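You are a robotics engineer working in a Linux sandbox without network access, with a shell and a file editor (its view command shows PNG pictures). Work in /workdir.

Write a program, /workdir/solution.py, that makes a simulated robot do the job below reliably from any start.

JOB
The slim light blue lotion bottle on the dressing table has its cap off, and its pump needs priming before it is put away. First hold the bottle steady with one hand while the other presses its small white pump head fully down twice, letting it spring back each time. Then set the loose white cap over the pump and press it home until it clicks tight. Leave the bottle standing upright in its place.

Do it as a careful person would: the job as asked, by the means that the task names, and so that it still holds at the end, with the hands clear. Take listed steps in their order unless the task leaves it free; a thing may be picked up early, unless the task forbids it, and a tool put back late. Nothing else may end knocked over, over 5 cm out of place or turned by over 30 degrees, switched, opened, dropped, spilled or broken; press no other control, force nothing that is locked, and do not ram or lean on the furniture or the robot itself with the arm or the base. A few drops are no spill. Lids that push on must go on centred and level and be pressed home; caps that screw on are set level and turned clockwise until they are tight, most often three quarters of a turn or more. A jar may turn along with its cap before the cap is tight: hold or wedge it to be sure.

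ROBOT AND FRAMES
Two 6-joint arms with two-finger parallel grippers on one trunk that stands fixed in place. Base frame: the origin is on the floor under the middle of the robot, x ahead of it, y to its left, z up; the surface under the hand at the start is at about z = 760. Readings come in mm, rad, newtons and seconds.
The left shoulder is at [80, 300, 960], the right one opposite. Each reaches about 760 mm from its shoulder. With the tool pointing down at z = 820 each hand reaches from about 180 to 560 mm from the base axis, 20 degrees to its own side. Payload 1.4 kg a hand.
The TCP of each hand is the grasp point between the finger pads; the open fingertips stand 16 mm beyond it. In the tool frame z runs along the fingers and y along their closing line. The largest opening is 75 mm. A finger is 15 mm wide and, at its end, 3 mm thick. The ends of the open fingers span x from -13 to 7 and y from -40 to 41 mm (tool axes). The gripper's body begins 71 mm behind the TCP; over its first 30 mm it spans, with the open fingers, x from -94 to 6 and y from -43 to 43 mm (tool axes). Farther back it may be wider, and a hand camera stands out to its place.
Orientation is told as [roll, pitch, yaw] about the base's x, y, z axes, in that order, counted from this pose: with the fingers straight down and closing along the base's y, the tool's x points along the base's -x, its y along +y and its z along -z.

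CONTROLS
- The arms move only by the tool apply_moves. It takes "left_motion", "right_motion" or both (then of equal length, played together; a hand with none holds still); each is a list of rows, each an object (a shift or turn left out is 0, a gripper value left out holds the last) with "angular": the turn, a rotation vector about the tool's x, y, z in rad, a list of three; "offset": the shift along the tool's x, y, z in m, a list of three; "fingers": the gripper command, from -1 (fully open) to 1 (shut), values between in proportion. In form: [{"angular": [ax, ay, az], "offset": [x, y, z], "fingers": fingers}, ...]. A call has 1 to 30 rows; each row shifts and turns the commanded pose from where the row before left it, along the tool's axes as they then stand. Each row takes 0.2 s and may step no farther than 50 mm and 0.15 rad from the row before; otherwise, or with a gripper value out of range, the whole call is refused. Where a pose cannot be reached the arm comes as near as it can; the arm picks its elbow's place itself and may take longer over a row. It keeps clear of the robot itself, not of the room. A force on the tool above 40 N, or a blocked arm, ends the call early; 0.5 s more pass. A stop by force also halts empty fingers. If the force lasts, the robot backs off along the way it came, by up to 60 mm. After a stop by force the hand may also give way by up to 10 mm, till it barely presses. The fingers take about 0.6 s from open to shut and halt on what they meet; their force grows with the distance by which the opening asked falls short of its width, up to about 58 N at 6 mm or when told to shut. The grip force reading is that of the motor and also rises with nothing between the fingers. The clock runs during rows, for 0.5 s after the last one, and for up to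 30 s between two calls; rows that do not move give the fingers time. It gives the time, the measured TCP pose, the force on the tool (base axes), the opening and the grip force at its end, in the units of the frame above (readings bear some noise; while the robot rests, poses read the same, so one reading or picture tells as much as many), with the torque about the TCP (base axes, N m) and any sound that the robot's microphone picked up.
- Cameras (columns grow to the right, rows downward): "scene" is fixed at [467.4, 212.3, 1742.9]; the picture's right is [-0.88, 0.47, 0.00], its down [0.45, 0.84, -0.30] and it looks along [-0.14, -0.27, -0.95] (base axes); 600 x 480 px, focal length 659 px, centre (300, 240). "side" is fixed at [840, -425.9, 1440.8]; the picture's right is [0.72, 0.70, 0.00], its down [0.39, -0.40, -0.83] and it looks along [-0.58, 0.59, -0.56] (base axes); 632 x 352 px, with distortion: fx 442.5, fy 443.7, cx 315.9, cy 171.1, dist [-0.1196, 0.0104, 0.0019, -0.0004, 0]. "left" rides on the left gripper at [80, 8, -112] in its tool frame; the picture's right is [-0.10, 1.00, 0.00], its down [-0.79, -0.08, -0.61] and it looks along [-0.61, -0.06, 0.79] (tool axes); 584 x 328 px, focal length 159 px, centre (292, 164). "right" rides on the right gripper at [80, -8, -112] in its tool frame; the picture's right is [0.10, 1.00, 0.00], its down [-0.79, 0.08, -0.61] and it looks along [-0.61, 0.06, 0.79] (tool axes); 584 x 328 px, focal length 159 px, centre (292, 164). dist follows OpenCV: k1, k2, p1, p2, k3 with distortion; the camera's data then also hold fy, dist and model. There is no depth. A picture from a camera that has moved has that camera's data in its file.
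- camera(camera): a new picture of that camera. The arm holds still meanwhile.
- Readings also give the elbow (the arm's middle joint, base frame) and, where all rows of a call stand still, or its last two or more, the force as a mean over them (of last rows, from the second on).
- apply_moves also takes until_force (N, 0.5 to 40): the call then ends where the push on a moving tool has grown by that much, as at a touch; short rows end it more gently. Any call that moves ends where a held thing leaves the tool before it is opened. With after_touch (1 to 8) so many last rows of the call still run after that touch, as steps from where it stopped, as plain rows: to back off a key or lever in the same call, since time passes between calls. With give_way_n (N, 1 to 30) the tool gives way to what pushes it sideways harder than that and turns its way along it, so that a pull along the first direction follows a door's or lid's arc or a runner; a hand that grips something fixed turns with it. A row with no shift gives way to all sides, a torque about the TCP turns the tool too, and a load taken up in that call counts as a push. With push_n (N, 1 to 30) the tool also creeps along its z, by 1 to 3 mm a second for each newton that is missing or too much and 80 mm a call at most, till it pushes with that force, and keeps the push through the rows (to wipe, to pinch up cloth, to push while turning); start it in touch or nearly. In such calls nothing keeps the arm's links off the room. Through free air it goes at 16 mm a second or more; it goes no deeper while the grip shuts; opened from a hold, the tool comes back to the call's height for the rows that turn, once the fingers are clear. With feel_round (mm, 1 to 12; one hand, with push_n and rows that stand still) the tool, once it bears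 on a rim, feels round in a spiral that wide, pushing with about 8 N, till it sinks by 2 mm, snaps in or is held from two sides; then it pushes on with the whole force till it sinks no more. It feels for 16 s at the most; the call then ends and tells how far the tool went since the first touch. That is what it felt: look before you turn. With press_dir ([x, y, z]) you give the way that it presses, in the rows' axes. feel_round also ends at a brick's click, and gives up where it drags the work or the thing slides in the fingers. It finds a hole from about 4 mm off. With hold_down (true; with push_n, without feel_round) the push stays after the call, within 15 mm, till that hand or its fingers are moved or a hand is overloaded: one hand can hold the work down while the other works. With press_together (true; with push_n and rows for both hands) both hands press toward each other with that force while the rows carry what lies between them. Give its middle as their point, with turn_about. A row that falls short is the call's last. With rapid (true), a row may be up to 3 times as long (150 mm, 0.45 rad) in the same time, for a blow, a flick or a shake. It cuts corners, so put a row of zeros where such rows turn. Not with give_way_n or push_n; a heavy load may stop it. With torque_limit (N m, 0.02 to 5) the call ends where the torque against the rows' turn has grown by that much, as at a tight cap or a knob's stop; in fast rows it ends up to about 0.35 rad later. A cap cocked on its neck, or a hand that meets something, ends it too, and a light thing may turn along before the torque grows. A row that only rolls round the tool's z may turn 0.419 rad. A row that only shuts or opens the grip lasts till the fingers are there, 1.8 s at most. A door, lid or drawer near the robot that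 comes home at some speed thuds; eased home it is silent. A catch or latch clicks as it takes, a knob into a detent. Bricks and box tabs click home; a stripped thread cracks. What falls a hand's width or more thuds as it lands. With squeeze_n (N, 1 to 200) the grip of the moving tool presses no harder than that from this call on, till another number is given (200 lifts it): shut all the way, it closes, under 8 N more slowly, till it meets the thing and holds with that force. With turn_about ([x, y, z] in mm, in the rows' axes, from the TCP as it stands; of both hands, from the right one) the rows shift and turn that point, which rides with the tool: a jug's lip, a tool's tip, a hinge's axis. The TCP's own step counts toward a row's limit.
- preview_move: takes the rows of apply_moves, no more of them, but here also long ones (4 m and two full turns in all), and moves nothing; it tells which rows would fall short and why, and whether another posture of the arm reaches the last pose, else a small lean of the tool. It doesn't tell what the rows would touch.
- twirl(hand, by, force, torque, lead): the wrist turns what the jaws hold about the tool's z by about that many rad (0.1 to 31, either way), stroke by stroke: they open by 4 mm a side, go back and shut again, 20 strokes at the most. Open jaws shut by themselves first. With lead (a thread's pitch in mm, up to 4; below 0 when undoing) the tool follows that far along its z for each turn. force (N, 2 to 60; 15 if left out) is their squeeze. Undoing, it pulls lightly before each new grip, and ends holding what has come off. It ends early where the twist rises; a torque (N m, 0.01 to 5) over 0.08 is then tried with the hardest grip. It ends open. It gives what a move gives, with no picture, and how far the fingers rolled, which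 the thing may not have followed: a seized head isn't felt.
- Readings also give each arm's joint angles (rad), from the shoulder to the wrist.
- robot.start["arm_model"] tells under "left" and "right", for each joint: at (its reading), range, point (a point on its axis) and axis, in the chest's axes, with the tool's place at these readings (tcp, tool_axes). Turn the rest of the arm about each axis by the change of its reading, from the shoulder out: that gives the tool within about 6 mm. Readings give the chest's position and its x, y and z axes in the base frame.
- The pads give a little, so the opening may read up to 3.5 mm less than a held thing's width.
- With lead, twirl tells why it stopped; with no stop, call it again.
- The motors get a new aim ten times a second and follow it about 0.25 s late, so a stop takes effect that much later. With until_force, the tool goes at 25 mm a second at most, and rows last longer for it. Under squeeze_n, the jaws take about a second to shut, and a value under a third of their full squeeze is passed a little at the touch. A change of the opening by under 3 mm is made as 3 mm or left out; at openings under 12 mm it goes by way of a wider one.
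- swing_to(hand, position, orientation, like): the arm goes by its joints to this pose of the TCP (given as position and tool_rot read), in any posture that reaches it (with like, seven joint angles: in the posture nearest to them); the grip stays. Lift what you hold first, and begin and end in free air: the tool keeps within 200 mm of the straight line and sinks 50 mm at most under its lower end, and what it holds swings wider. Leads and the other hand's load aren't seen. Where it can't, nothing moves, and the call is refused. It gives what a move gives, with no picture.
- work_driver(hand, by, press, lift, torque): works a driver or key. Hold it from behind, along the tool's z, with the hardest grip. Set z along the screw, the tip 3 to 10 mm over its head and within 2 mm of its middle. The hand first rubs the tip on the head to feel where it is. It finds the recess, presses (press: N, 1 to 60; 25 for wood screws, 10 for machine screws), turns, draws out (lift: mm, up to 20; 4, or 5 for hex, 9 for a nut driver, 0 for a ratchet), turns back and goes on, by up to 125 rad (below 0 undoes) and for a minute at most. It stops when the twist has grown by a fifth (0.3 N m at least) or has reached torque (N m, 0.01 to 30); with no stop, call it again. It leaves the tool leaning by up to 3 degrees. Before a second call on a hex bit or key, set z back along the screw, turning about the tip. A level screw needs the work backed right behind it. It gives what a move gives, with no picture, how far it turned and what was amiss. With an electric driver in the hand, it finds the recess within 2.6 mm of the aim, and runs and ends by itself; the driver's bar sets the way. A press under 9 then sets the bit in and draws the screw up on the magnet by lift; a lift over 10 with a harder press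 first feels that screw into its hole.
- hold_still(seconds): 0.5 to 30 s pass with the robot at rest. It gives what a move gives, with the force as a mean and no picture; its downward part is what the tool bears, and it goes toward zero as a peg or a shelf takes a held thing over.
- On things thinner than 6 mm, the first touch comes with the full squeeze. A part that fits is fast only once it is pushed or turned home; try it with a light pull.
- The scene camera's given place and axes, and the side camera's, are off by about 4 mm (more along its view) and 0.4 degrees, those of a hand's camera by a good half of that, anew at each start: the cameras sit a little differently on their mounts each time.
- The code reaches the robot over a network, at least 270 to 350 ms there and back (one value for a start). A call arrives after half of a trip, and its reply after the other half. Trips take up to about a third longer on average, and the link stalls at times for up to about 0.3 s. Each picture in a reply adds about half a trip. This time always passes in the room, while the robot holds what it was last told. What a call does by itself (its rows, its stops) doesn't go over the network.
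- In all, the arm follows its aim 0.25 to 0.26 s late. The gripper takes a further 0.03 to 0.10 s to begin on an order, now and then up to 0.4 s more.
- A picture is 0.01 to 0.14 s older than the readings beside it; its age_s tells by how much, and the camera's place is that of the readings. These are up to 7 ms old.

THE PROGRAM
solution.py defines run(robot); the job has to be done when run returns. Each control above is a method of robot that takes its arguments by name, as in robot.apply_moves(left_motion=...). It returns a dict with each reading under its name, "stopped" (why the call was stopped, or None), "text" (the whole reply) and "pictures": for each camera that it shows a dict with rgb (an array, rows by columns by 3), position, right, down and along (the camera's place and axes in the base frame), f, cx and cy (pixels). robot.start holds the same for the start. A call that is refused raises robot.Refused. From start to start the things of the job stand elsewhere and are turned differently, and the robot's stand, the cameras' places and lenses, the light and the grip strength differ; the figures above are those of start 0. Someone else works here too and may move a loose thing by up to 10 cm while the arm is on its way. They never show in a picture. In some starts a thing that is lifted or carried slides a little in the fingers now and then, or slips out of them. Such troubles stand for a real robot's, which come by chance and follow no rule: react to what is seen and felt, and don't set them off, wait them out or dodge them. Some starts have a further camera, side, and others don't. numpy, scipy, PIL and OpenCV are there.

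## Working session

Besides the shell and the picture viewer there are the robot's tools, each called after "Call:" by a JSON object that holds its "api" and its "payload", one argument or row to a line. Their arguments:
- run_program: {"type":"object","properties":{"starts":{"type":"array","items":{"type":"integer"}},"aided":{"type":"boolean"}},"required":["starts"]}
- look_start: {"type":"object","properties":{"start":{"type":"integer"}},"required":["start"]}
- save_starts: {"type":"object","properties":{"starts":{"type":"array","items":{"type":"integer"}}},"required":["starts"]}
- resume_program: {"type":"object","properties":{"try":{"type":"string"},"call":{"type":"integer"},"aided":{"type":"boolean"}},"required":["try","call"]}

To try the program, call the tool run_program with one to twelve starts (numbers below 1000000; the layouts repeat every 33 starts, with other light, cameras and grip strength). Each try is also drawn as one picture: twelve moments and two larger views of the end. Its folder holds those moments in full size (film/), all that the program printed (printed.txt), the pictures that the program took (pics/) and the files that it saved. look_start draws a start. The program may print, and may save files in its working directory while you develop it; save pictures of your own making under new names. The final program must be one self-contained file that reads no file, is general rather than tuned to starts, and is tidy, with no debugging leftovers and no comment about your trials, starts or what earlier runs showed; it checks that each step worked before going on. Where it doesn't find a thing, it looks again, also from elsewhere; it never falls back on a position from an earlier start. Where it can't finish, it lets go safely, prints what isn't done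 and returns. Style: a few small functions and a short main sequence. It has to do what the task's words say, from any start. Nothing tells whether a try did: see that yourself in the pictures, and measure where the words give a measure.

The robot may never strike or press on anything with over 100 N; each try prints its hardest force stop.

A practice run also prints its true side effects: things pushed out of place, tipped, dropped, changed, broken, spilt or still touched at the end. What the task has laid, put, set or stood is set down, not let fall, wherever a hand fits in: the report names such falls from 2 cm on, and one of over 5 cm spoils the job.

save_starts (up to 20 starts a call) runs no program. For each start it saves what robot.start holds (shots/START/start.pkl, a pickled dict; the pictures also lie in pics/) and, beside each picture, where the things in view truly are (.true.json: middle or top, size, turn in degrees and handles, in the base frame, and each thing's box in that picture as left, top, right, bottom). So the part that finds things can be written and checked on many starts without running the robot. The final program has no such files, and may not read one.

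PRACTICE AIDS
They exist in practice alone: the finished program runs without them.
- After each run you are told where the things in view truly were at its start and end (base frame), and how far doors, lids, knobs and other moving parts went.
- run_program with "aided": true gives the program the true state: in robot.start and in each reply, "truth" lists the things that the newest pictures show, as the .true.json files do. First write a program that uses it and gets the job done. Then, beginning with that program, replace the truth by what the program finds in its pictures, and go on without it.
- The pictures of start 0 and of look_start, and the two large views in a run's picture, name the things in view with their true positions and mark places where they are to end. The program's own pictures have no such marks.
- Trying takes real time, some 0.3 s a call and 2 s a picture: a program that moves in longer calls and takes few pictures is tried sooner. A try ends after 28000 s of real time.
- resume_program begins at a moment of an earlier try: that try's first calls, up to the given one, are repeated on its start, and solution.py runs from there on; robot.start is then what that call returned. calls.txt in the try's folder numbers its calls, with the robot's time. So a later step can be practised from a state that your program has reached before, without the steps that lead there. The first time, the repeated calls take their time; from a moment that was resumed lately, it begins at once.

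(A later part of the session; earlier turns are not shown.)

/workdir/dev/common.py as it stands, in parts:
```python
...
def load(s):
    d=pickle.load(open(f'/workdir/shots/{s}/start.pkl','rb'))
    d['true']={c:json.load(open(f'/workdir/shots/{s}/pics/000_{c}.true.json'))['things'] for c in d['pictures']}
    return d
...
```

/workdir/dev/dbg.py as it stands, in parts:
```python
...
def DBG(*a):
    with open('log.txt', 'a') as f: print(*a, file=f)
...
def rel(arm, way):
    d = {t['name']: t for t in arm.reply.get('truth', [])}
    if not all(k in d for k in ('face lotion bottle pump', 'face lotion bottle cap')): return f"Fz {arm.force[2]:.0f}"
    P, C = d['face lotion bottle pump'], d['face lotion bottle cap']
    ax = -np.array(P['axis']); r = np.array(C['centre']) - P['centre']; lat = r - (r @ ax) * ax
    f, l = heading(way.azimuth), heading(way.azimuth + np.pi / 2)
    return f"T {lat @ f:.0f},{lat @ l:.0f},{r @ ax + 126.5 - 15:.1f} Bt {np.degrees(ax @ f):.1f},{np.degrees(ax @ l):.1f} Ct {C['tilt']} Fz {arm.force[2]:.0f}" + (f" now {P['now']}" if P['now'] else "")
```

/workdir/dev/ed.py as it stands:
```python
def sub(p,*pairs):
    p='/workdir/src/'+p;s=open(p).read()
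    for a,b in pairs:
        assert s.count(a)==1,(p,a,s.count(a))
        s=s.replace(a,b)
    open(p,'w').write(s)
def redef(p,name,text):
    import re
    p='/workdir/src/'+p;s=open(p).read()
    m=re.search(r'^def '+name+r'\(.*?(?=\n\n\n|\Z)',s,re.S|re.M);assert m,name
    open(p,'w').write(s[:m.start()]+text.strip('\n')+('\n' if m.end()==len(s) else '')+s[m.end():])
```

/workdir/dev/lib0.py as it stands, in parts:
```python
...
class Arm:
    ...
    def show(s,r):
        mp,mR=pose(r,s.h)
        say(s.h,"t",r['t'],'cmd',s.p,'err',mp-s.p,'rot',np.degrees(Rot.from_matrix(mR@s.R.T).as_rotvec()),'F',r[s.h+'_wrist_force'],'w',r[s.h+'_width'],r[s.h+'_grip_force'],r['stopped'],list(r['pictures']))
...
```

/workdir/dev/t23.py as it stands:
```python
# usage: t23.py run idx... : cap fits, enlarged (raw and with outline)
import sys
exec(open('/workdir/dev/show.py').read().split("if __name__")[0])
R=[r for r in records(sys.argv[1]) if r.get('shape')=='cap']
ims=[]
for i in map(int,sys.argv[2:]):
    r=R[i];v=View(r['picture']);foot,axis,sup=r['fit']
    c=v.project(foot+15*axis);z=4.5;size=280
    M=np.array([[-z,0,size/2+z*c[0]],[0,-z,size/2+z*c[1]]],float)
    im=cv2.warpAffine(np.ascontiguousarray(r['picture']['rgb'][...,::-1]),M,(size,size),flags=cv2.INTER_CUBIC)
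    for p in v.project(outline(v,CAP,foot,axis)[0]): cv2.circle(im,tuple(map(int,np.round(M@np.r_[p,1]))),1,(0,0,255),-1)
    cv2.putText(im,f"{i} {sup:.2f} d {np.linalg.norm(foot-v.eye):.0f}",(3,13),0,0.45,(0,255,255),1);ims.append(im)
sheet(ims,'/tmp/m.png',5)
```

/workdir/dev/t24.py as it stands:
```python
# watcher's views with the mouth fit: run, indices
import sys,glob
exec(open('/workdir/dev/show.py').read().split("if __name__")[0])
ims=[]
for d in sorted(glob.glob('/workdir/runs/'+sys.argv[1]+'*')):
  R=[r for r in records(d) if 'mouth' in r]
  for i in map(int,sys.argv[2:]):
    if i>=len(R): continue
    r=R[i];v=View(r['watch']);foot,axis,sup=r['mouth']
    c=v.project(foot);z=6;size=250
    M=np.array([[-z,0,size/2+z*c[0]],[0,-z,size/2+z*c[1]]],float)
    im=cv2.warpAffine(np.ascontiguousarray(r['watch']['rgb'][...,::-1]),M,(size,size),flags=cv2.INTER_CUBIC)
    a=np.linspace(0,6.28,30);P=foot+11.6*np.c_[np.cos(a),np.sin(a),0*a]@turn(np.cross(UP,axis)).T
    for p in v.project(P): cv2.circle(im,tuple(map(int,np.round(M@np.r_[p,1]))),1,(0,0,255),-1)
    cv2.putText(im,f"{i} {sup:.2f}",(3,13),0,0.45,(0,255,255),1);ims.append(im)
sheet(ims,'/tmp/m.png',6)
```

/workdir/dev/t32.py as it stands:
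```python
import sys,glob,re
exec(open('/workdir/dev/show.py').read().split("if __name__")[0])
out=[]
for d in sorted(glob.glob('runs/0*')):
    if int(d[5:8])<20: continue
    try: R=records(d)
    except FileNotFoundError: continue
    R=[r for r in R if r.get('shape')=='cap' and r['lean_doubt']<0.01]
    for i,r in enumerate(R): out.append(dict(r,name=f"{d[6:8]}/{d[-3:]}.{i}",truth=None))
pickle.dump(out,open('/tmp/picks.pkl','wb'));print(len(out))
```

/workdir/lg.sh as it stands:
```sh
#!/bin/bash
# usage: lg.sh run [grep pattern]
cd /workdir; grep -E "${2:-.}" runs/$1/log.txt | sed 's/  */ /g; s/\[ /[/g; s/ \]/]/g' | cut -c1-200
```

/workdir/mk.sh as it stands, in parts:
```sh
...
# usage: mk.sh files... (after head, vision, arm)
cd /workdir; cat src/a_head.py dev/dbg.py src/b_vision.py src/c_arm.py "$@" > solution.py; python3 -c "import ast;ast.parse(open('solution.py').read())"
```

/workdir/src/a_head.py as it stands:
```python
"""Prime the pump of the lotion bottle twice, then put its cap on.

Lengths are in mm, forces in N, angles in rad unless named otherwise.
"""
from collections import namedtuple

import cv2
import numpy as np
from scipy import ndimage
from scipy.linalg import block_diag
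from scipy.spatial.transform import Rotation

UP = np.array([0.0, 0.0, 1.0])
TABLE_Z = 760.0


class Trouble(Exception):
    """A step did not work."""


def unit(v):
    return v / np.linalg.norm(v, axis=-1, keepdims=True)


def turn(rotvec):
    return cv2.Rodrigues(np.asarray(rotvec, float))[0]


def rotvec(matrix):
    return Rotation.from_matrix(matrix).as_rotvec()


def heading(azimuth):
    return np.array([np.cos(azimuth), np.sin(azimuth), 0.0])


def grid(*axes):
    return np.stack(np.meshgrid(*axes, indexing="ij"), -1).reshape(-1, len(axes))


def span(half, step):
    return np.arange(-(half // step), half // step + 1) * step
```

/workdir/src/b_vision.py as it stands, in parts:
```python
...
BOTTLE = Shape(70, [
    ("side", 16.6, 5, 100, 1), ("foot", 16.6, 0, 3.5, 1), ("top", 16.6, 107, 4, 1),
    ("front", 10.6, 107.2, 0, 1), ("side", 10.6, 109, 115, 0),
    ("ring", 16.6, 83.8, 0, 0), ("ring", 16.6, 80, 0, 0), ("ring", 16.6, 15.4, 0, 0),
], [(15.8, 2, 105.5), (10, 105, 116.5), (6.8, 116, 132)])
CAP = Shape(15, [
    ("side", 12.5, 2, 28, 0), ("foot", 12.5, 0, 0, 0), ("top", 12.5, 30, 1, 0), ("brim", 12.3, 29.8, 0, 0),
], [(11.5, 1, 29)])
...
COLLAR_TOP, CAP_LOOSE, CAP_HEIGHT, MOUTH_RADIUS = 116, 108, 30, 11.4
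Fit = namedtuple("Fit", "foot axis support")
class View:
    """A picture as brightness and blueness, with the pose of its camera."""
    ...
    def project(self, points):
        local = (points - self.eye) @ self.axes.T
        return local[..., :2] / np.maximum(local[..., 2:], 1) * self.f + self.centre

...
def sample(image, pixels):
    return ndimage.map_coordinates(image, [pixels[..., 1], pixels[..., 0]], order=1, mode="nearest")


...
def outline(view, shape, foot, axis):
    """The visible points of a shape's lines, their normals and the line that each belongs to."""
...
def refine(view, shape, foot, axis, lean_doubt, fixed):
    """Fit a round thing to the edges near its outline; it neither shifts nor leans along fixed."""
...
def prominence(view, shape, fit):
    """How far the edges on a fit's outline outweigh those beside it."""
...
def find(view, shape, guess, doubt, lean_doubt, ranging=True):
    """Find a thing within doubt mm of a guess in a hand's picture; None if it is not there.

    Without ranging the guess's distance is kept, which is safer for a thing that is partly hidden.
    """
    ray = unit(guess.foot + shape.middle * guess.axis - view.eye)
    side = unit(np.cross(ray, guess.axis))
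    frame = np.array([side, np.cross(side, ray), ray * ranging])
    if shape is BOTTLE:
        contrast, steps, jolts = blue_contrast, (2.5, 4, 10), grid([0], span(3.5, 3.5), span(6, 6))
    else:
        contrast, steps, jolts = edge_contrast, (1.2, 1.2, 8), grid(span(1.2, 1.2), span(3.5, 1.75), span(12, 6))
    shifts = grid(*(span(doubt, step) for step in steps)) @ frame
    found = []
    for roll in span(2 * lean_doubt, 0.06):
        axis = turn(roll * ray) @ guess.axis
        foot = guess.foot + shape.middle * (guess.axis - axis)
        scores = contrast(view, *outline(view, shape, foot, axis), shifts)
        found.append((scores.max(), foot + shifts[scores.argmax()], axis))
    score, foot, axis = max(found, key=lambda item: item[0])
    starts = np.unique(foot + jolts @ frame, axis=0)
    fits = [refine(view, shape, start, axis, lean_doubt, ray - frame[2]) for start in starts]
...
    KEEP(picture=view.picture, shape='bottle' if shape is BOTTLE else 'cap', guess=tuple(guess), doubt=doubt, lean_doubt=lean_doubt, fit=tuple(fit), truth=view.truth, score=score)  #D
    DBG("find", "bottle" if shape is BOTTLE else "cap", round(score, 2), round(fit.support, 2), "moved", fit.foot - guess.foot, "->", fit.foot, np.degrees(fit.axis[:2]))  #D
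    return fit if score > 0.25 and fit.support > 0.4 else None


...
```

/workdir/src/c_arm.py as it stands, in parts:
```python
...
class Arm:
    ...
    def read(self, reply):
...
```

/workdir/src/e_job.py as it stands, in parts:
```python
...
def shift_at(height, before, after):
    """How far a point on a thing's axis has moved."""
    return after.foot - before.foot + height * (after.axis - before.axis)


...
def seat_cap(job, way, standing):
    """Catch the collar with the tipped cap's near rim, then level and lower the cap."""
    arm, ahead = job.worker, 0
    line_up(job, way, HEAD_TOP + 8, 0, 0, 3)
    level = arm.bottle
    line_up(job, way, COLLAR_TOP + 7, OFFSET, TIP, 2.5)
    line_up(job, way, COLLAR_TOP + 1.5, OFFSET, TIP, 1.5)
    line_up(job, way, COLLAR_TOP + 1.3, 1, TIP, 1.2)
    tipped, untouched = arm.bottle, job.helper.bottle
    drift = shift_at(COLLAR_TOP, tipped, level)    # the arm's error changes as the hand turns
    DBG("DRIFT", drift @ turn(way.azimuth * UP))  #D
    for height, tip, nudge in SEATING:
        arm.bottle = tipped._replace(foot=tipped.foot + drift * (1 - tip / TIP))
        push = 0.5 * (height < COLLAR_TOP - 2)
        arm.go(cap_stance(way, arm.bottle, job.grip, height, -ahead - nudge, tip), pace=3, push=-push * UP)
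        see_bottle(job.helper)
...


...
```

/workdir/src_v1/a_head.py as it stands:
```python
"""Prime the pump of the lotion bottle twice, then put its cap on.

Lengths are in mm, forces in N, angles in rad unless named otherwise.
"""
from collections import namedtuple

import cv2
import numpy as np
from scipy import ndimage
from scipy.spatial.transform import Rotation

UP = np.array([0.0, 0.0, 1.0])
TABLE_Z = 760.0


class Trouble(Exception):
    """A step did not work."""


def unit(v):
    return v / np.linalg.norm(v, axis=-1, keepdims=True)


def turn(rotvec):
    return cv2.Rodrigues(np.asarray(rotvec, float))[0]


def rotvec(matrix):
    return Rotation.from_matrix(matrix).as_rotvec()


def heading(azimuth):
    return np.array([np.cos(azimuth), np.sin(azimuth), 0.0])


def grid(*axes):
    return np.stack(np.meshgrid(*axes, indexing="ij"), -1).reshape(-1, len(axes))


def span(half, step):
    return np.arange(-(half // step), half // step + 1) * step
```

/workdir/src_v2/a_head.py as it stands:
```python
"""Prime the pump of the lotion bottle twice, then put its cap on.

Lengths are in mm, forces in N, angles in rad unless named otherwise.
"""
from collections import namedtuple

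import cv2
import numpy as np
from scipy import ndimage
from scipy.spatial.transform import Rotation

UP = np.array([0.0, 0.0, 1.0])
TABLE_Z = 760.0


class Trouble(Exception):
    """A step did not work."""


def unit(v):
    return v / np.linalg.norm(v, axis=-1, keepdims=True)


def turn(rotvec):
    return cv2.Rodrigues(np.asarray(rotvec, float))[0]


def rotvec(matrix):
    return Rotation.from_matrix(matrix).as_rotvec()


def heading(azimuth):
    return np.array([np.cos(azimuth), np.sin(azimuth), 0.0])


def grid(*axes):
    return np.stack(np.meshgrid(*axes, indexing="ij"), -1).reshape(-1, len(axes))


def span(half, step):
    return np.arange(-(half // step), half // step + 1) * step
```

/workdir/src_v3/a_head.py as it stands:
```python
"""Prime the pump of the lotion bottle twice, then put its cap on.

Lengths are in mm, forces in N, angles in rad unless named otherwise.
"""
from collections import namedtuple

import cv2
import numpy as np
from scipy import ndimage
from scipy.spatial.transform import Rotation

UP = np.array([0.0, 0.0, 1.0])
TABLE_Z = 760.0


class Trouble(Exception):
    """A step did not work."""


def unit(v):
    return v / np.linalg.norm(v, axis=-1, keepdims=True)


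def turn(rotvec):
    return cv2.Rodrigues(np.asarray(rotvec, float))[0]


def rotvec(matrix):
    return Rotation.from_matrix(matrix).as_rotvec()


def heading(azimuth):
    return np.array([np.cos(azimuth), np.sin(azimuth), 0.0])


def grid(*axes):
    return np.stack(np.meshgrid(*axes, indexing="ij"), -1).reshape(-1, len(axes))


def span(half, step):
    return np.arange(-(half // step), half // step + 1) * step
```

```bash
cd /workdir && python3 - <<'E'
exec(open('/workdir/dev/ed.py').read())
sub('e_job.py',
('''        nudged = shift_at(COLLAR_TOP, untouched, job.helper.bottle) @ heading(way.azimuth)
        ahead += np.clip(nudge - nudged, -5, 3)
        DBG("HOOK %.1f" % nudged, rel(job.helper, way))  #D
    arm.bottle = arm.bottle._replace(foot=arm.bottle.foot + nudged * heading(way.azimuth))
''','''        lean = COLLAR_TOP * (job.helper.bottle.axis - standing) @ heading(way.azimuth)
        ahead += np.clip(nudge - lean, -5, 3)    # a bottle that slides instead of leaning is followed
        DBG("HOOK %.1f" % lean, rel(job.helper, way))  #D
    arm.bottle = arm.bottle._replace(foot=arm.bottle.foot + job.helper.bottle.foot - untouched.foot)
'''),
('''    tipped, untouched = arm.bottle, job.helper.bottle._replace(axis=standing)
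''','''    tipped, untouched = arm.bottle, job.helper.bottle
'''))
E
./mk.sh src/d_plan.py src/e_job.py; ./lg.sh 033_start102 | awk '/PLAN pick/{f=1} f' | sed 's/ | B .* | C / | C /; s/ F \[.*w / w /; s/ w [0-9.]* t [0-9.]*//' | awk '/TROUBLE/{print;exit} {print}' | cut -c1-130; python3 dev/t23.py runs/033_start102 0 1 2 3 4
```

```text
PLAN pick right [40. 38.] 26
fingers right 46 45.6
go right [367.1 -128.9 950.] err [0.8 0. -1.3] | C [440, 50, 775] tilt 0
find bottle 0.72 0.83 moved [5. 14. 18.2] -> [441. -57. 778.2] [-3.1 -1.6]
go right [374.7 5.1 956.7] err [1.9 -0.4 -0.6] | C [440, 50, 775] tilt 0
find cap 0.62 0.53 moved [2.9 17.7 -10.8] -> [453.3 83.1 771.4] [-3.1 -1.6]
go right [423.8 59.6 834.2] err [1.6 2. -1.4] | C [440, 50, 775] tilt 0
find cap 0.58 0.7 moved [-14.2 -12.4 2.] -> [439.1 70.7 773.4] [-3.1 -1.6]
go right [431.4 64.9 810.8] err [-0.5 1.2 -0.5] | C [440, 50, 775] tilt 0
find cap 0.54 0.71 moved [-1.1 -4.3 0.1] -> [438. 66.4 773.4] [-3.1 -1.6]
go right [436.8 65.7 796.4] err [1.3 0.5 -0.3] | C [440, 50, 775] tilt 0
go right [436.8 65.7 796.4] err [0.2 -1. -1.] | C [440, 50, 775] tilt 0
go right [436.8 65.7 796.4] err [-1.1 -1.8 -2.2] | C [440, 50, 775] tilt 0
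go right [436.8 65.7 796.4] err [0.2 0.2 -0.1] | C [440, 50, 775] tilt 0
find cap 0.5 0.62 moved [20.2 16.5 -12.7] -> [458.2 82.9 760.7] [-3.1 -1.6]
go right [457. 82.2 783.7] err [1.6 0.1 -7.] | C [440, 50, 775] tilt 0
go right [457. 82.2 783.7] err [1.2 0.3 -6.8] | C [440, 50, 775] tilt 0
go right [457. 82.2 783.7] err [0.6 -0.3 -6.2] | C [440, 50, 775] tilt 0
go right [457. 82.2 783.7] err [0.7 -0.6 -6.1] | C [440, 50, 775] tilt 0
find cap 0.44 0.53 moved [-10.2 -9.2 6.4] -> [448. 73.6 767.1] [-3.1 -1.6]
fingers right 0 0.0
TROUBLE the cap is not in the hand
```

View /tmp/m.png

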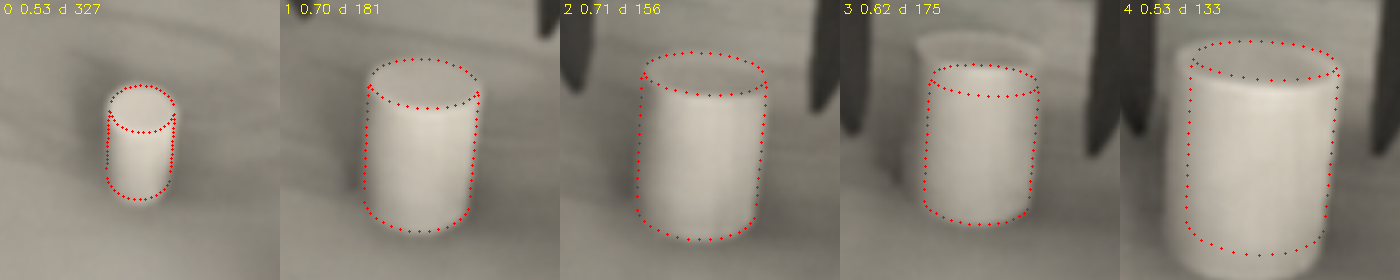

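```bash
cd /workdir && python3 dev/t32.py && cat > dev/t37.py <<'E'
import sys,glob,re,os
exec(open('/workdir/dev/show.py').read().split("if __name__")[0])
def DBG(*a):pass
def KEEP(**k):pass
R=pickle.load(open('/tmp/picks.pkl','rb'))
def sharp(view, shape, fit):
    points, normals, _ = outline(view, shape, fit.foot, fit.axis)
    probes = view.project(points) + 0.7 * span(5, 1)[:, None, None] * unit(normals @ view.axes[:2].T)
    light = np.exp(sample(view.light, probes))
    steps = np.abs(light[2:] - light[:-2])
    return np.mean((steps[4]-np.maximum(steps[0],steps[8])) / (steps.max(0) + 3))
for r in R:
    if r['name'] not in sys.argv[1:]: continue
    v=View(r['picture']);g=Fit(*r['guess'])
    ray=unit(g.foot+15*g.axis-v.eye);side=unit(np.cross(ray,g.axis));fr=np.array([side,np.cross(side,ray),ray])
    fits=[refine(v,CAP,g.foot+s@fr,g.axis,0.002,0*ray) for s in grid(span(3,1.5),span(4,2),span(24,6))]
    seen=set();o=[]
    for f in sorted(fits,key=lambda f:-(f.support+4*prominence(v,CAP,f))):
        k=round((f.foot-g.foot)@ray/4)
        if k not in seen and len(seen)<5: seen.add(k);o.append(f"{(f.foot-g.foot)@ray:.0f}: s{f.support:.2f} p{prominence(v,CAP,f):.2f} h{sharp(v,CAP,f):.2f}")
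    print(r['name'],' | '.join(o))
E
python3 dev/t37.py 33/102.1 33/102.2 33/102.3 33/102.4 32/102.2 32/102.3 32/102.4 21/rt5.3 26/113.2 25/101.1 25/101.2 21/t20.2
```

```text
219
21/t20.2 0: s0.83 p0.75 h0.49 | 9: s0.66 p0.71 h0.40 | 10: s0.68 p0.70 h0.37 | 33: s0.63 p0.67 h0.33 | -2: s0.64 p0.66 h0.38
21/rt5.3 0: s0.74 p0.69 h0.45 | 19: s0.61 p0.71 h0.36 | 29: s0.59 p0.64 h0.26 | -10: s0.62 p0.60 h0.26 | -23: s0.59 p0.55 h0.19
25/101.1 -2: s0.68 p0.78 h0.54 | 5: s0.76 p0.75 h0.51 | 2: s0.62 p0.77 h0.54 | 7: s0.78 p0.74 h0.49 | 11: s0.72 p0.62 h0.26
25/101.2 -12: s0.74 p0.80 h0.54 | -7: s0.78 p0.74 h0.45 | 10: s0.72 p0.67 h0.26 | 10: s0.71 p0.67 h0.26 | -5: s0.74 p0.62 h0.26
26/113.2 -0: s0.78 p0.72 h0.50 | 8: s0.84 p0.60 h0.30 | -3: s0.68 p0.60 h0.20 | 26: s0.63 p0.54 h0.16 | -22: s0.59 p0.55 h0.10
32/102.2 -6: s0.68 p0.71 h0.34 | -1: s0.55 p0.71 h0.36 | 3: s0.49 p0.68 h0.30 | 7: s0.54 p0.64 h0.25 | 11: s0.58 p0.62 h0.22
32/102.3 -14: s0.79 p0.75 h0.44 | 4: s0.59 p0.65 h0.21 | 6: s0.61 p0.63 h0.19 | 11: s0.51 p0.64 h0.26 | -34: s0.63 p0.57 h0.22
32/102.4 -24: s0.76 p0.79 h0.50 | -12: s0.57 p0.64 h0.19 | -8: s0.53 p0.62 h0.16 | -5: s0.64 p0.59 h0.15 | -1: s0.41 p0.61 h0.22
33/102.1 -18: s0.70 p0.79 h0.50 | -13: s0.64 p0.72 h0.43 | -20: s0.57 p0.58 h0.16 | 7: s0.55 p0.56 h0.10 | 12: s0.45 p0.49 h-0.04
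33/102.2 -4: s0.74 p0.73 h0.36 | 25: s0.61 p0.64 h0.19 | 7: s0.61 p0.62 h0.16 | 27: s0.53 p0.63 h0.17 | 6: s0.50 p0.59 h0.14
33/102.3 29: s0.62 p0.71 h0.35 | -1: s0.74 p0.67 h0.26 | 26: s0.62 p0.58 h0.12 | -33: s0.49 p0.55 h0.10 | -13: s0.58 p0.53 h0.05
33/102.4 -29: s0.72 p0.80 h0.52 | -15: s0.50 p0.61 h0.21 | -12: s0.54 p0.59 h0.17 | -9: s0.51 p0.58 h0.17 | -22: s0.45 p0.59 h0.15
```

```bash
cd /workdir && python3 - <<'E'
exec(open('/workdir/dev/ed.py').read())
sub('b_vision.py',('''    fit = max(fits, key=lambda fit: fit.support + (4 * prominence(view, shape, fit) if shape is CAP else 0))
''','''    merits = [0 if shape is BOTTLE else 4 * prominence(view, shape, fit) - abs((fit.foot - guess.foot) @ ray) / 60
              for fit in fits]
    fit = fits[np.argmax(np.add(merits, [fit.support for fit in fits]))]
'''))
E
./mk.sh src/d_plan.py src/e_job.py
```

```text
(no output)
```

Call:
{"api": "run_program", "payload": {
  "starts": [101,107,111,102,112,114],
  "aided": true
}}

```text
start 101: the program ran to its end; ended at 282 s after 180 calls; force stops 0; side effects: none; picture: runs/034_start101/film.png
truly, at the start (base frame, mm): face lotion bottle middle [369.0, -144.0, 818.0], turned 135.0 degrees; face lotion bottle pump middle [369.0, -144.0, 886.0], slid to -0.0 (shut 0.0, open 4.0); honey cream jar lid middle [625.0, 365.0, 797.0], turned -75.0 degrees; honey cream jar middle [625.0, 365.0, 780.0], turned -75.0 degrees; face lotion bottle cap middle [440.0, 50.0, 775.0], turned -90.0 degrees; aloe cream jar lid middle [660.0, 280.0, 803.0], turned -15.0 degrees; expired clay mask jar lid middle [640.0, 190.0, 798.0], turned -90.0 degrees; aloe cream jar middle [660.0, 280.0, 782.0], turned -15.0 degrees; expired clay mask jar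 middle [640.0, 190.0, 781.0], turned -90.0 degrees; shea butter jar lid middle [678.0, 339.0, 795.0], turned -16.0 degrees; shea butter jar middle [678.0, 339.0, 779.0], turned -16.0 degrees; sleep cream jar lid middle [660.0, 445.0, 797.0], turned -132.0 degrees; lip balm stick cap middle [640.0, 110.0, 816.0], turned -90.0 degrees; give-away box middle [700.0, -320.0, 805.0], turned -92.0 degrees; lip balm stick middle [640.0, 110.0, 792.0], turned -90.0 degrees; enzyme mask jar lid middle [702.0, 244.0, 783.0], turned 5.0 degrees
truly, at the end (base frame, mm): face lotion bottle middle [373.0, -142.0, 818.0], turned 133.0 degrees; face lotion bottle pump middle [373.0, -142.0, 886.0], slid to -0.0 (shut 0.0, open 4.0); face lotion bottle cap middle [373.0, -142.0, 882.0], turned -104.0 degrees; honey cream jar lid middle [625.0, 365.0, 797.0], turned -75.0 degrees; honey cream jar middle [625.0, 365.0, 780.0], turned -75.0 degrees; aloe cream jar lid middle [660.0, 280.0, 803.0], turned -15.0 degrees; sleep cream jar lid middle [660.0, 445.0, 797.0], turned -132.0 degrees; aloe cream jar middle [660.0, 280.0, 782.0], turned -15.0 degrees; shea butter jar lid middle [678.0, 339.0, 795.0], turned -16.0 degrees; expired clay mask jar lid middle [640.0, 190.0, 798.0], turned -90.0 degrees; sleep cream jar middle [660.0, 445.0, 781.0], turned -132.0 degrees; day cream jar lid middle [635.0, 525.0, 798.0], turned -40.0 degrees; shea butter jar middle [678.0, 339.0, 779.0], turned -16.0 degrees; expired clay mask jar middle [640.0, 190.0, 781.0], turned -90.0 degrees; day cream jar middle [635.0, 525.0, 781.0], turned -40.0 degrees; give-away box middle [700.0, -320.0, 805.0], turned -92.0 degrees
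truly, parts that move: face lotion bottle pump slides from 0 (shut) to 4 (open) mm: -0 at the start, -0 to 4 on the way, -0 at the end
The pump is primed and the cap is on tight.

start 107: the program ran to its end; ended at 465 s after 348 calls; force stops 0; side effects: none; picture: runs/034_start107/film.png
truly, at the start (base frame, mm): face lotion bottle middle [538.0, -13.0, 818.0], turned -154.0 degrees; face lotion bottle pump middle [538.0, -13.0, 886.0], slid to -0.0 (shut 0.0, open 4.0); honey cream jar lid middle [625.0, 315.0, 797.0], turned -75.0 degrees; honey cream jar middle [625.0, 315.0, 780.0], turned -75.0 degrees; aloe cream jar lid middle [660.0, 230.0, 803.0], turned -15.0 degrees; aloe cream jar middle [660.0, 230.0, 782.0], turned -15.0 degrees; sleep cream jar lid middle [660.0, 395.0, 797.0], turned -132.0 degrees; shea butter jar lid middle [678.0, 289.0, 795.0], turned -16.0 degrees; sleep cream jar middle [660.0, 395.0, 781.0], turned -132.0 degrees; shea butter jar middle [678.0, 289.0, 779.0], turned -16.0 degrees; expired clay mask jar lid middle [640.0, 140.0, 798.0], turned -90.0 degrees; day cream jar lid middle [635.0, 475.0, 798.0], turned -40.0 degrees; expired clay mask jar middle [640.0, 140.0, 781.0], turned -90.0 degrees; day cream jar middle [635.0, 475.0, 781.0], turned -40.0 degrees; face lotion bottle cap middle [440.0, 0.0, 775.0], turned -90.0 degrees; give-away box middle [700.0, -370.0, 805.0], turned -92.0 degrees
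truly, at the end (base frame, mm): face lotion bottle middle [555.0, 6.0, 818.0], turned -161.0 degrees; face lotion bottle pump middle [555.0, 6.0, 886.0], slid to -0.0 (shut 0.0, open 4.0); honey cream jar lid middle [625.0, 315.0, 797.0], turned -75.0 degrees; honey cream jar middle [625.0, 315.0, 780.0], turned -75.0 degrees; day cream jar lid middle [635.0, 475.0, 798.0], turned -40.0 degrees; sleep cream jar lid middle [660.0, 395.0, 797.0], turned -132.0 degrees; day cream jar middle [635.0, 475.0, 781.0], turned -40.0 degrees; sleep cream jar middle [660.0, 395.0, 781.0], turned -132.0 degrees; aloe cream jar lid middle [660.0, 230.0, 803.0], turned -15.0 degrees; shea butter jar lid middle [678.0, 289.0, 795.0], turned -16.0 degrees; aloe cream jar middle [660.0, 230.0, 782.0], turned -15.0 degrees; shea butter jar middle [678.0, 289.0, 779.0], turned -16.0 degrees; give-away box middle [700.0, -370.0, 805.0], turned -92.0 degrees; eye patches carton middle [718.0, 354.0, 819.0], turned -53.0 degrees; after sun tube middle [688.0, 498.0, 831.0], turned 74.0 degrees; essence bottle cap middle [365.0, 701.0, 809.0], turned -90.0 degrees
truly, parts that move: face lotion bottle pump slides from 0 (shut) to 4 (open) mm: -0 at the start, -0 to 4 on the way, -0 at the end
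The pump is primed and the cap is on tight.

start 111: the program ran to its end; ended at 280 s after 174 calls; force stops 0; side effects: none; picture: runs/034_start111/film.png
truly, at the start (base frame, mm): face lotion bottle middle [455.0, -28.0, 818.0], turned 45.0 degrees; face lotion bottle pump middle [455.0, -28.0, 886.0], slid to -0.0 (shut 0.0, open 4.0); face lotion bottle cap middle [440.0, 100.0, 775.0], turned -90.0 degrees; expired clay mask jar lid middle [640.0, 240.0, 798.0], turned -90.0 degrees; honey cream jar lid middle [625.0, 415.0, 797.0], turned -75.0 degrees; expired clay mask jar middle [640.0, 240.0, 781.0], turned -90.0 degrees; aloe cream jar lid middle [660.0, 330.0, 803.0], turned -15.0 degrees; honey cream jar middle [625.0, 415.0, 780.0], turned -75.0 degrees; aloe cream jar middle [660.0, 330.0, 782.0], turned -15.0 degrees; lip balm stick cap middle [640.0, 160.0, 816.0], turned -90.0 degrees; lip balm stick middle [640.0, 160.0, 792.0], turned -90.0 degrees; shea butter jar lid middle [678.0, 389.0, 795.0], turned -16.0 degrees; shea butter jar middle [678.0, 389.0, 779.0], turned -16.0 degrees; give-away box middle [700.0, -270.0, 805.0], turned -92.0 degrees; enzyme mask jar lid middle [702.0, 294.0, 783.0], turned 5.0 degrees; enzyme mask jar middle [702.0, 294.0, 773.0], turned 5.0 degrees
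truly, at the end (base frame, mm): face lotion bottle middle [463.0, -31.0, 818.0], turned 44.0 degrees; face lotion bottle pump middle [463.0, -31.0, 886.0], slid to -0.0 (shut 0.0, open 4.0); honey cream jar lid middle [625.0, 415.0, 797.0], turned -75.0 degrees; honey cream jar middle [625.0, 415.0, 780.0], turned -75.0 degrees; aloe cream jar lid middle [660.0, 330.0, 803.0], turned -15.0 degrees; face lotion bottle cap middle [463.0, -31.0, 882.0], turned -104.0 degrees; expired clay mask jar lid middle [640.0, 240.0, 798.0], turned -90.0 degrees; aloe cream jar middle [660.0, 330.0, 782.0], turned -15.0 degrees; expired clay mask jar middle [640.0, 240.0, 781.0], turned -90.0 degrees; shea butter jar lid middle [678.0, 389.0, 795.0], turned -16.0 degrees; lip balm stick cap middle [640.0, 160.0, 816.0], turned -90.0 degrees; sleep cream jar lid middle [660.0, 495.0, 797.0], turned -132.0 degrees; shea butter jar middle [678.0, 389.0, 779.0], turned -16.0 degrees; sleep cream jar middle [660.0, 495.0, 781.0], turned -132.0 degrees; lip balm stick middle [640.0, 160.0, 792.0], turned -90.0 degrees; give-away box middle [700.0, -270.0, 805.0], turned -92.0 degrees
truly, parts that move: face lotion bottle pump slides from 0 (shut) to 4 (open) mm: -0 at the start, -0 to 4 on the way, -0 at the end
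The pump is primed and the cap is on tight.

start 102: the program ran to its end; ended at 277 s after 177 calls; force stops 0; side effects: none; picture: runs/034_start102/film.png
truly, at the start (base frame, mm): face lotion bottle middle [432.0, -73.0, 818.0], turned 90.0 degrees; face lotion bottle pump middle [432.0, -73.0, 886.0], slid to -0.0 (shut 0.0, open 4.0); honey cream jar lid middle [625.0, 365.0, 797.0], turned -75.0 degrees; honey cream jar middle [625.0, 365.0, 780.0], turned -75.0 degrees; face lotion bottle cap middle [440.0, 50.0, 775.0], turned -90.0 degrees; aloe cream jar lid middle [660.0, 280.0, 803.0], turned -15.0 degrees; expired clay mask jar lid middle [640.0, 190.0, 798.0], turned -90.0 degrees; aloe cream jar middle [660.0, 280.0, 782.0], turned -15.0 degrees; expired clay mask jar middle [640.0, 190.0, 781.0], turned -90.0 degrees; shea butter jar lid middle [678.0, 339.0, 795.0], turned -16.0 degrees; shea butter jar middle [678.0, 339.0, 779.0], turned -16.0 degrees; sleep cream jar lid middle [660.0, 445.0, 797.0], turned -132.0 degrees; lip balm stick cap middle [640.0, 110.0, 816.0], turned -90.0 degrees; give-away box middle [700.0, -320.0, 805.0], turned -92.0 degrees; sleep cream jar middle [660.0, 445.0, 781.0], turned -132.0 degrees; lip balm stick middle [640.0, 110.0, 792.0], turned -90.0 degrees
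truly, at the end (base frame, mm): face lotion bottle middle [442.0, -68.0, 818.0], turned 90.0 degrees; face lotion bottle pump middle [442.0, -68.0, 886.0], slid to -0.0 (shut 0.0, open 4.0); face lotion bottle cap middle [442.0, -68.0, 882.0], turned -99.0 degrees; honey cream jar lid middle [625.0, 365.0, 797.0], turned -75.0 degrees; honey cream jar middle [625.0, 365.0, 780.0], turned -75.0 degrees; aloe cream jar lid middle [660.0, 280.0, 803.0], turned -15.0 degrees; sleep cream jar lid middle [660.0, 445.0, 797.0], turned -132.0 degrees; aloe cream jar middle [660.0, 280.0, 782.0], turned -15.0 degrees; shea butter jar lid middle [678.0, 339.0, 795.0], turned -16.0 degrees; expired clay mask jar lid middle [640.0, 190.0, 798.0], turned -90.0 degrees; sleep cream jar middle [660.0, 445.0, 781.0], turned -132.0 degrees; day cream jar lid middle [635.0, 525.0, 798.0], turned -40.0 degrees; shea butter jar middle [678.0, 339.0, 779.0], turned -16.0 degrees; expired clay mask jar middle [640.0, 190.0, 781.0], turned -90.0 degrees; day cream jar middle [635.0, 525.0, 781.0], turned -40.0 degrees; give-away box middle [700.0, -320.0, 805.0], turned -92.0 degrees
truly, parts that move: face lotion bottle pump slides from 0 (shut) to 4 (open) mm: -0 at the start, -0 to 4 on the way, -0 at the end
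The pump is primed and the cap is on tight.

start 112: the program ran to its end; ended at 296 s after 182 calls; force stops 0; side effects: none; picture: runs/034_start112/film.png
truly, at the start (base frame, mm): face lotion bottle middle [576.0, -91.0, 818.0], turned 144.0 degrees; face lotion bottle pump middle [576.0, -91.0, 886.0], slid to -0.0 (shut 0.0, open 4.0); honey cream jar lid middle [675.0, 315.0, 797.0], turned -75.0 degrees; honey cream jar middle [675.0, 315.0, 780.0], turned -75.0 degrees; aloe cream jar lid middle [710.0, 230.0, 803.0], turned -15.0 degrees; face lotion bottle cap middle [490.0, 0.0, 775.0], turned -90.0 degrees; aloe cream jar middle [710.0, 230.0, 782.0], turned -15.0 degrees; sleep cream jar lid middle [710.0, 395.0, 797.0], turned -132.0 degrees; shea butter jar lid middle [728.0, 289.0, 795.0], turned -16.0 degrees; expired clay mask jar lid middle [690.0, 140.0, 798.0], turned -90.0 degrees; sleep cream jar middle [710.0, 395.0, 781.0], turned -132.0 degrees; retinol cream jar lid middle [407.0, 629.0, 794.0], turned 0.0 degrees; shea butter jar middle [728.0, 289.0, 779.0], turned -16.0 degrees; expired clay mask jar middle [690.0, 140.0, 781.0], turned -90.0 degrees; day cream jar lid middle [685.0, 475.0, 798.0], turned -40.0 degrees; day cream jar middle [685.0, 475.0, 781.0], turned -40.0 degrees
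truly, at the end (base frame, mm): face lotion bottle middle [585.0, -86.0, 818.0], turned 145.0 degrees; face lotion bottle pump middle [585.0, -86.0, 886.0], slid to -0.0 (shut 0.0, open 4.0); honey cream jar lid middle [675.0, 315.0, 797.0], turned -75.0 degrees; face lotion bottle cap middle [585.0, -86.0, 882.0], turned -98.0 degrees; honey cream jar middle [675.0, 315.0, 780.0], turned -75.0 degrees; day cream jar lid middle [685.0, 475.0, 798.0], turned -40.0 degrees; sleep cream jar lid middle [710.0, 395.0, 797.0], turned -132.0 degrees; renewing serum bottle dropper middle [372.0, 698.0, 786.0], turned -90.0 degrees; day cream jar middle [685.0, 475.0, 781.0], turned -40.0 degrees; essence bottle cap middle [415.0, 701.0, 809.0], turned -90.0 degrees; sleep cream jar middle [710.0, 395.0, 781.0], turned -132.0 degrees; aloe cream jar lid middle [710.0, 230.0, 803.0], turned -15.0 degrees; shea butter jar lid middle [728.0, 289.0, 795.0], turned -16.0 degrees; aloe cream jar middle [710.0, 230.0, 782.0], turned -15.0 degrees; black serum bottle dropper middle [468.0, 699.0, 781.0], turned -89.0 degrees; shea butter jar middle [728.0, 289.0, 779.0], turned -16.0 degrees
truly, parts that move: face lotion bottle pump slides from 0 (shut) to 4 (open) mm: -0 at the start, -0 to 4 on the way, -0 at the end
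The pump is primed and the cap is on tight.

start 114: the program ran to its end; ended at 267 s after 166 calls; force stops 0; side effects: none; picture: runs/034_start114/film.png
truly, at the start (base frame, mm): face lotion bottle middle [422.0, -18.0, 818.0], turned -160.0 degrees; face lotion bottle pump middle [422.0, -18.0, 886.0], slid to -0.0 (shut 0.0, open 4.0); honey cream jar lid middle [625.0, 365.0, 797.0], turned -75.0 degrees; honey cream jar middle [625.0, 365.0, 780.0], turned -75.0 degrees; face lotion bottle cap middle [440.0, 50.0, 775.0], turned -90.0 degrees; aloe cream jar lid middle [660.0, 280.0, 803.0], turned -15.0 degrees; expired clay mask jar lid middle [640.0, 190.0, 798.0], turned -90.0 degrees; aloe cream jar middle [660.0, 280.0, 782.0], turned -15.0 degrees; expired clay mask jar middle [640.0, 190.0, 781.0], turned -90.0 degrees; shea butter jar lid middle [678.0, 339.0, 795.0], turned -16.0 degrees; shea butter jar middle [678.0, 339.0, 779.0], turned -16.0 degrees; sleep cream jar lid middle [660.0, 445.0, 797.0], turned -132.0 degrees; lip balm stick cap middle [640.0, 110.0, 816.0], turned -90.0 degrees; give-away box middle [700.0, -320.0, 805.0], turned -92.0 degrees; lip balm stick middle [640.0, 110.0, 792.0], turned -90.0 degrees; enzyme mask jar lid middle [702.0, 244.0, 783.0], turned 5.0 degrees
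truly, at the end (base frame, mm): face lotion bottle middle [421.0, -17.0, 818.0], turned -160.0 degrees; face lotion bottle pump middle [421.0, -17.0, 886.0], slid to -0.0 (shut 0.0, open 4.0); honey cream jar lid middle [625.0, 365.0, 797.0], turned -75.0 degrees; honey cream jar middle [625.0, 365.0, 780.0], turned -75.0 degrees; aloe cream jar lid middle [660.0, 280.0, 803.0], turned -15.0 degrees; face lotion bottle cap middle [421.0, -17.0, 882.0], turned -41.0 degrees; sleep cream jar lid middle [660.0, 445.0, 797.0], turned -132.0 degrees; aloe cream jar middle [660.0, 280.0, 782.0], turned -15.0 degrees; shea butter jar lid middle [678.0, 339.0, 795.0], turned -16.0 degrees; expired clay mask jar lid middle [640.0, 190.0, 798.0], turned -90.0 degrees; sleep cream jar middle [660.0, 445.0, 781.0], turned -132.0 degrees; day cream jar lid middle [635.0, 525.0, 798.0], turned -40.0 degrees; shea butter jar middle [678.0, 339.0, 779.0], turned -16.0 degrees; expired clay mask jar middle [640.0, 190.0, 781.0], turned -90.0 degrees; day cream jar middle [635.0, 525.0, 781.0], turned -40.0 degrees; give-away box middle [700.0, -320.0, 805.0], turned -92.0 degrees
truly, parts that move: face lotion bottle pump slides from 0 (shut) to 4 (open) mm: -0 at the start, -0 to 4 on the way, -0 at the end
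The pump is primed and the cap is on tight.
```

```bash
cd /workdir && python3 dev/sum.py 034
```

```text
101: || hold left [-75 45 26] aim(-2,0)2 12N/2.6 19N-28N/4.0 S128.5; 12N/3.1 20N-28N/4.0 S128.5; || pick right [40 38] 69 || cap [30 38 -60] dr-2,1,2 al6 sk0 h-1,0,0,0,-0 0.4 109.1 (1,108) e1 T 0,0,107.5 Bt 0.0,0.0; || hold left [-75 45 26] bare0.04 aim(-2,0)2 13N snap 20N || END 2 True d4 z882] tilt 0
102: || hold left [-65 55 26] aim(-0,-1)2 13N/3.0 21N-29N/4.0 S128.25; 12N/2.7 20N-30N/4.0 S128.5; || pick right [40 38] 27 || cap [30 37 -60] dr-2,0,-5 MOVED[9,4,0] al6 sk3 h-0,-0,-1,-1,-0 0.1 110.0 (4,107) e4 T -1,0,109.5 Bt 0.0,0.0; || hold left [-65 55 26] bare0.03 aim(0,-0)1 13N snap 22N || END 2 True d11 z882] tilt 0
107: || hold left [-70 50 32] aim(1,1)1 9N/2.3 22N-27N-30N/4.0 S128.5; 10N/2.9 20N-26N-29N/4.0 MOVED[-4,-7,0] S128.5; || pick right [40 42] 28 || cap [30 41 -60] dr3,-4,-8 MOVED[6,8,0] al11 sk7 h2,0,0,0,-2 -0.3 127.5 (7,122) e8 T 7,-1,116.6 Bt 0.8,0.2; dr6,-0,-9 MOVED[8,6,0] al13 sk3 h-3,2,4,-0,-0 0.5 112.5 (1,112) e1 T -1,0,108.5 Bt 1.0,-0.6; MOVED[7,5,0] dr-3,-3,-6 al8 sk5 h2,-0,1,-2,0 -0.3 108.6 (6,105) e1 T -2,1,108.4 Bt 1.5,-0.9; || hold right [65 -55 36] bare0.02 aim(4,-6)5 aim(2,-2)2 13N snap 22N || END 2 True d25 END 2 True B [555, 6, 818] tilt 0 | P [555, 6, 886] now -0.0
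111: || hold left [-60 60 26] aim(0,0)1 13N/2.9 21N-31N/4.0 S128.5; 13N/2.8 21N-30N/4.0 S128.75; || pick left [-30 38] 50 || cap [-40 37 50] dr-6,3,7 al6 sk2 h-0,0,-1,0,-0 0.5 108.2 (2,107) e2 T 1,1,109.5 Bt 0.0,0.0; MOVED[8,-3,0] || hold left [-60 60 26] bare0.02 aim(0,0)1 snap 14N || END 2 True d9 z882] tilt 0
112: || hold left [-70 50 32] aim(5,0)6 aim(2,-4)3 16N-23N-29N/4.0 S129.25; 16N-24N-27N-30N/4.0 S129.5; || pick right [30 38] 57 || cap [20 38 -70] dr1,-1,0 MOVED[8,6,0] al6 sk2 h-3,-3,-3,-4,-4 0.1 109.1 (-1,110) e1 T 0,0,109.5 Bt 0.0,0.0; || hold left [-65 55 36] bare0.03 aim(1,-1)2 snap 12N || END 2 True d10 z882] tilt 0
114: || hold right [55 -65 26] aim(2,-2)2 14N/3.4 20N-30N/4.0 S129.0; 14N/3.4 21N-31N/4.0 S129.0; || pick left [-90 46] 27 || cap [-40 45 50] dr-0,0,0 al6 sk3 h2,3,-0,2,1 0.2 109.2 (1,109) e1 T 0,-0,107.5 Bt 0.4,-0.4; || hold left [-60 60 26] bare0.03 aim(0,-0)1 snap 14N || END 2 True d1 z882] tilt 0
```

```bash
cd /workdir && ./lg.sh 034_start112 | awk '/PLAN cap/{f=1} f' | grep -E '^find bottle|HOOK' | sed 's/ moved.*->//; s/find bottle //' | head -22 | tr '\n' ';'; echo; ./lg.sh 034_start107 'ALIGN|CROSS|GRIP|DRIFT' | awk '/^GRIP/{g=$0} /^CROSS/{c=$0} /^ALIGN/{print g,c,$0; c="-"} /^DRIFT/{print}' | sed 's/ALIGN V//; s/Bt .* Ct/Ct/; s/ Fz.*//; s/GRIP //; s/CROSS/X/' | head -26; python3 dev/t24.py 034_start107 0 1 2 3 4 5 6 7 8 9 10 11
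```

```text
0.71 0.85 [573.8 -94.8 759.] [0.3 0.3];0.74 0.87 [574.6 -94.1 759.9] [0.4 0.1];0.52 0.78 [581.4 -116.4 776.8] [-1.8 2.2];0.73 0.77 [569.2 -93. 781.5] [-2.1 3.];0.7 0.78 [574.8 -93.7 760.4] [0.4 0.1];0.7 0.73 [569.1 -93.1 781.4] [-2. 3.];0.69 0.68 [576.9 -91.5 757.9] [0.3 0.3];0.69 0.75 [569.1 -93. 781.5] [-2.1 3.];0.8 0.8 [577.4 -89.9 758.3] [0.3 0.4];0.7 0.7 [569. -93. 781.6] [-2. 3.];0.77 0.67 [578.1 -89.7 757.] [0.3 0.4];0.69 0.72 [568.8 -93.1 781.5] [-1.9 3.];0.81 0.78 [577.4 -89.9 757.7] [0.3 0.4];0.69 0.74 [568.7 -93.2 781.5] [-1.9 3.];0.79 0.82 [576.7 -90.1 757.9] [0.3 0.2];0.69 0.75 [568.7 -93.2 781.6] [-1.9 3.];0.71 0.66 [570.4 -92.5 781.6] [-3.7 2.5];HOOK -3.4 T -6,1,115.5 Bt 0.0,0.0 Ct 20 Fz 2;0.73 0.64 [574. -90.9 781.9] [-3.6 2.5];HOOK -3.3 T -3,0,114.5 Bt 0.0,0.0 Ct 14 Fz 2;0.73 0.59 [575.5 -89.9 781.9] [-3.5 2.5];HOOK -3.2 T -3,0,110.5 Bt 0.0,0.0 Ct 10 Fz 2;
[14.2 0.7 16.7] 41.4 0.82 X [-5.2 -1.5 5.] 1.04  [-5.3 -3.2 146.2] 7 T -4,-5,143.5 Ct 1
[13.8 1.3 16.4] 48.3 0.57 X [-2. -1.8 -0.4] 0.97  [-1.7 -2.2 142.2] 5 T -0,-2,133.5 Ct 7
[14.2 0.7 16.7] 43.1 0.83 X [0.7 0.2 -0.5] 0.61  [-1.4 -1.2 122.7] 0 T 2,-1,119.5 Ct 22
[14.7 1.5 16.9] 43.1 0.84 X [1.7 2.1 2.2] 0.61  [2.9 -0.4 124.8] 0 T 2,-0,119.5 Ct 21
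[14.3 0.3 16.7] 43.1 0.84 X [1.2 1.9 2.4] 0.63  [4.2 0.4 124.4] 0 T 2,-1,119.5 Ct 22
[14.4 0.4 16.8] 43.1 0.83 X [1.8 1.8 1.3] 0.74  [6. -0.2 126.4] 0 T 1,-0,118.5 Ct 22
[14.5 0.5 16.8] 43.1 0.79 X [1.4 2.1 2.4] 0.62  [5.2 0.6 123.8] 0 T 0,0,119.5 Ct 23
[14.5 0.3 16.8] 43.1 0.84 X [-2.6 -2.1 -1.] 0.62  [0.3 -0.9 119.9] 0 T -1,0,119.5 Ct 22
[14.6 0.4 16.8] 43.1 0.84 X [1.5 2.2 2.4] 0.72  [3.6 0.8 123.5] 0 T -1,0,119.5 Ct 21
[14.3 0.6 16.6] 43.1 0.86 X [-2.4 -2.2 -1.5] 0.64  [0.2 -1. 119.7] 0 T -0,-1,119.5 Ct 22
[14.1 0.8 16.5] 43.1 0.86 X [-0.4 0.3 1.1] 0.73  [2.1 0.4 122.3] 0 T -0,-1,119.5 Ct 21
DRIFT [2.9 -3.6 -7.5]
[14.3 0.6 16.6] 43.1 0.76 X [1.7 1.8 0.5] 1.05  [-3.4 1.6 135.4] 3 T -4,-0,132.5 Ct 1
[14.1 0.6 16.5] 39.7 0.74 X [-1.6 0.3 2.7] 1.1  [-2.8 1.1 141.9] 10 T -0,-1,137.5 Ct 3
[13.8 0.8 16.2] 50.0 0.66 X [3.9 2.7 -0.5] 0.7  [4.4 -4.1 138.2] 22 T 1,-5,132.5 Ct 8
[12.4 0.9 15.4] 27.7 0.47 X [-5.5 -2.5 5.7] 1.08  [-4.6 -0.4 148.2] 14 T 2,-1,142.5 Ct 13
[14.1 0.6 16.6] 41.4 0.87 X [4.2 2.3 -0.8] 0.77  [4.5 -1.3 121.2] 0 T -1,-1,118.5 Ct 20
[14.6 0.1 16.9] 41.4 0.79 X [2.1 2.2 1.5] 0.99  [1. 1.1 122.3] 0 T -4,0,119.5 Ct 18
[14.5 0.9 16.8] 41.4 0.84 X [-0.2 0.3 0.9] 1.06  [-3.5 1.1 123.2] 0 T -8,1,121.5 Ct 18
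[14. 0.3 16.6] 41.4 0.87 X [3.3 2.4 0.3] 0.66  [-0.4 0.5 118.3] 0 T -9,1,117.5 Ct 18
[14.3 0.7 16.8] 41.4 0.87 X [-0.2 -0.1 -0.] 1.0  [-2.8 -0.3 117.3] 0 T -13,-1,114.5 Ct 18
[14.2 0.2 16.8] 41.4 0.88 X [-3.5 -2.3 0.1] 1.14  [-7. -0.3 115.4] 0 T -12,-0,115.5 Ct 18
[14.4 0.6 16.9] 41.4 0.83 X [0.1 0.7 1.3] 0.76  [-0.9 0. 119.7] 0 T -6,-1,117.5 Ct 18
[14.3 0.4 16.9] 41.4 0.8 X [-0.3 0.8 1.9] 0.78  [-1.1 0.3 118.7] 0 T -7,-0,116.5 Ct 18
[14.1 0.9 16.7] 41.4 0.87 X [1.6 1.4 0.7] 0.6  [0.3 -0.6 117.2] 0 T -6,-1,115.5 Ct 18
DRIFT [5.8 -0.3 -8.8]
```

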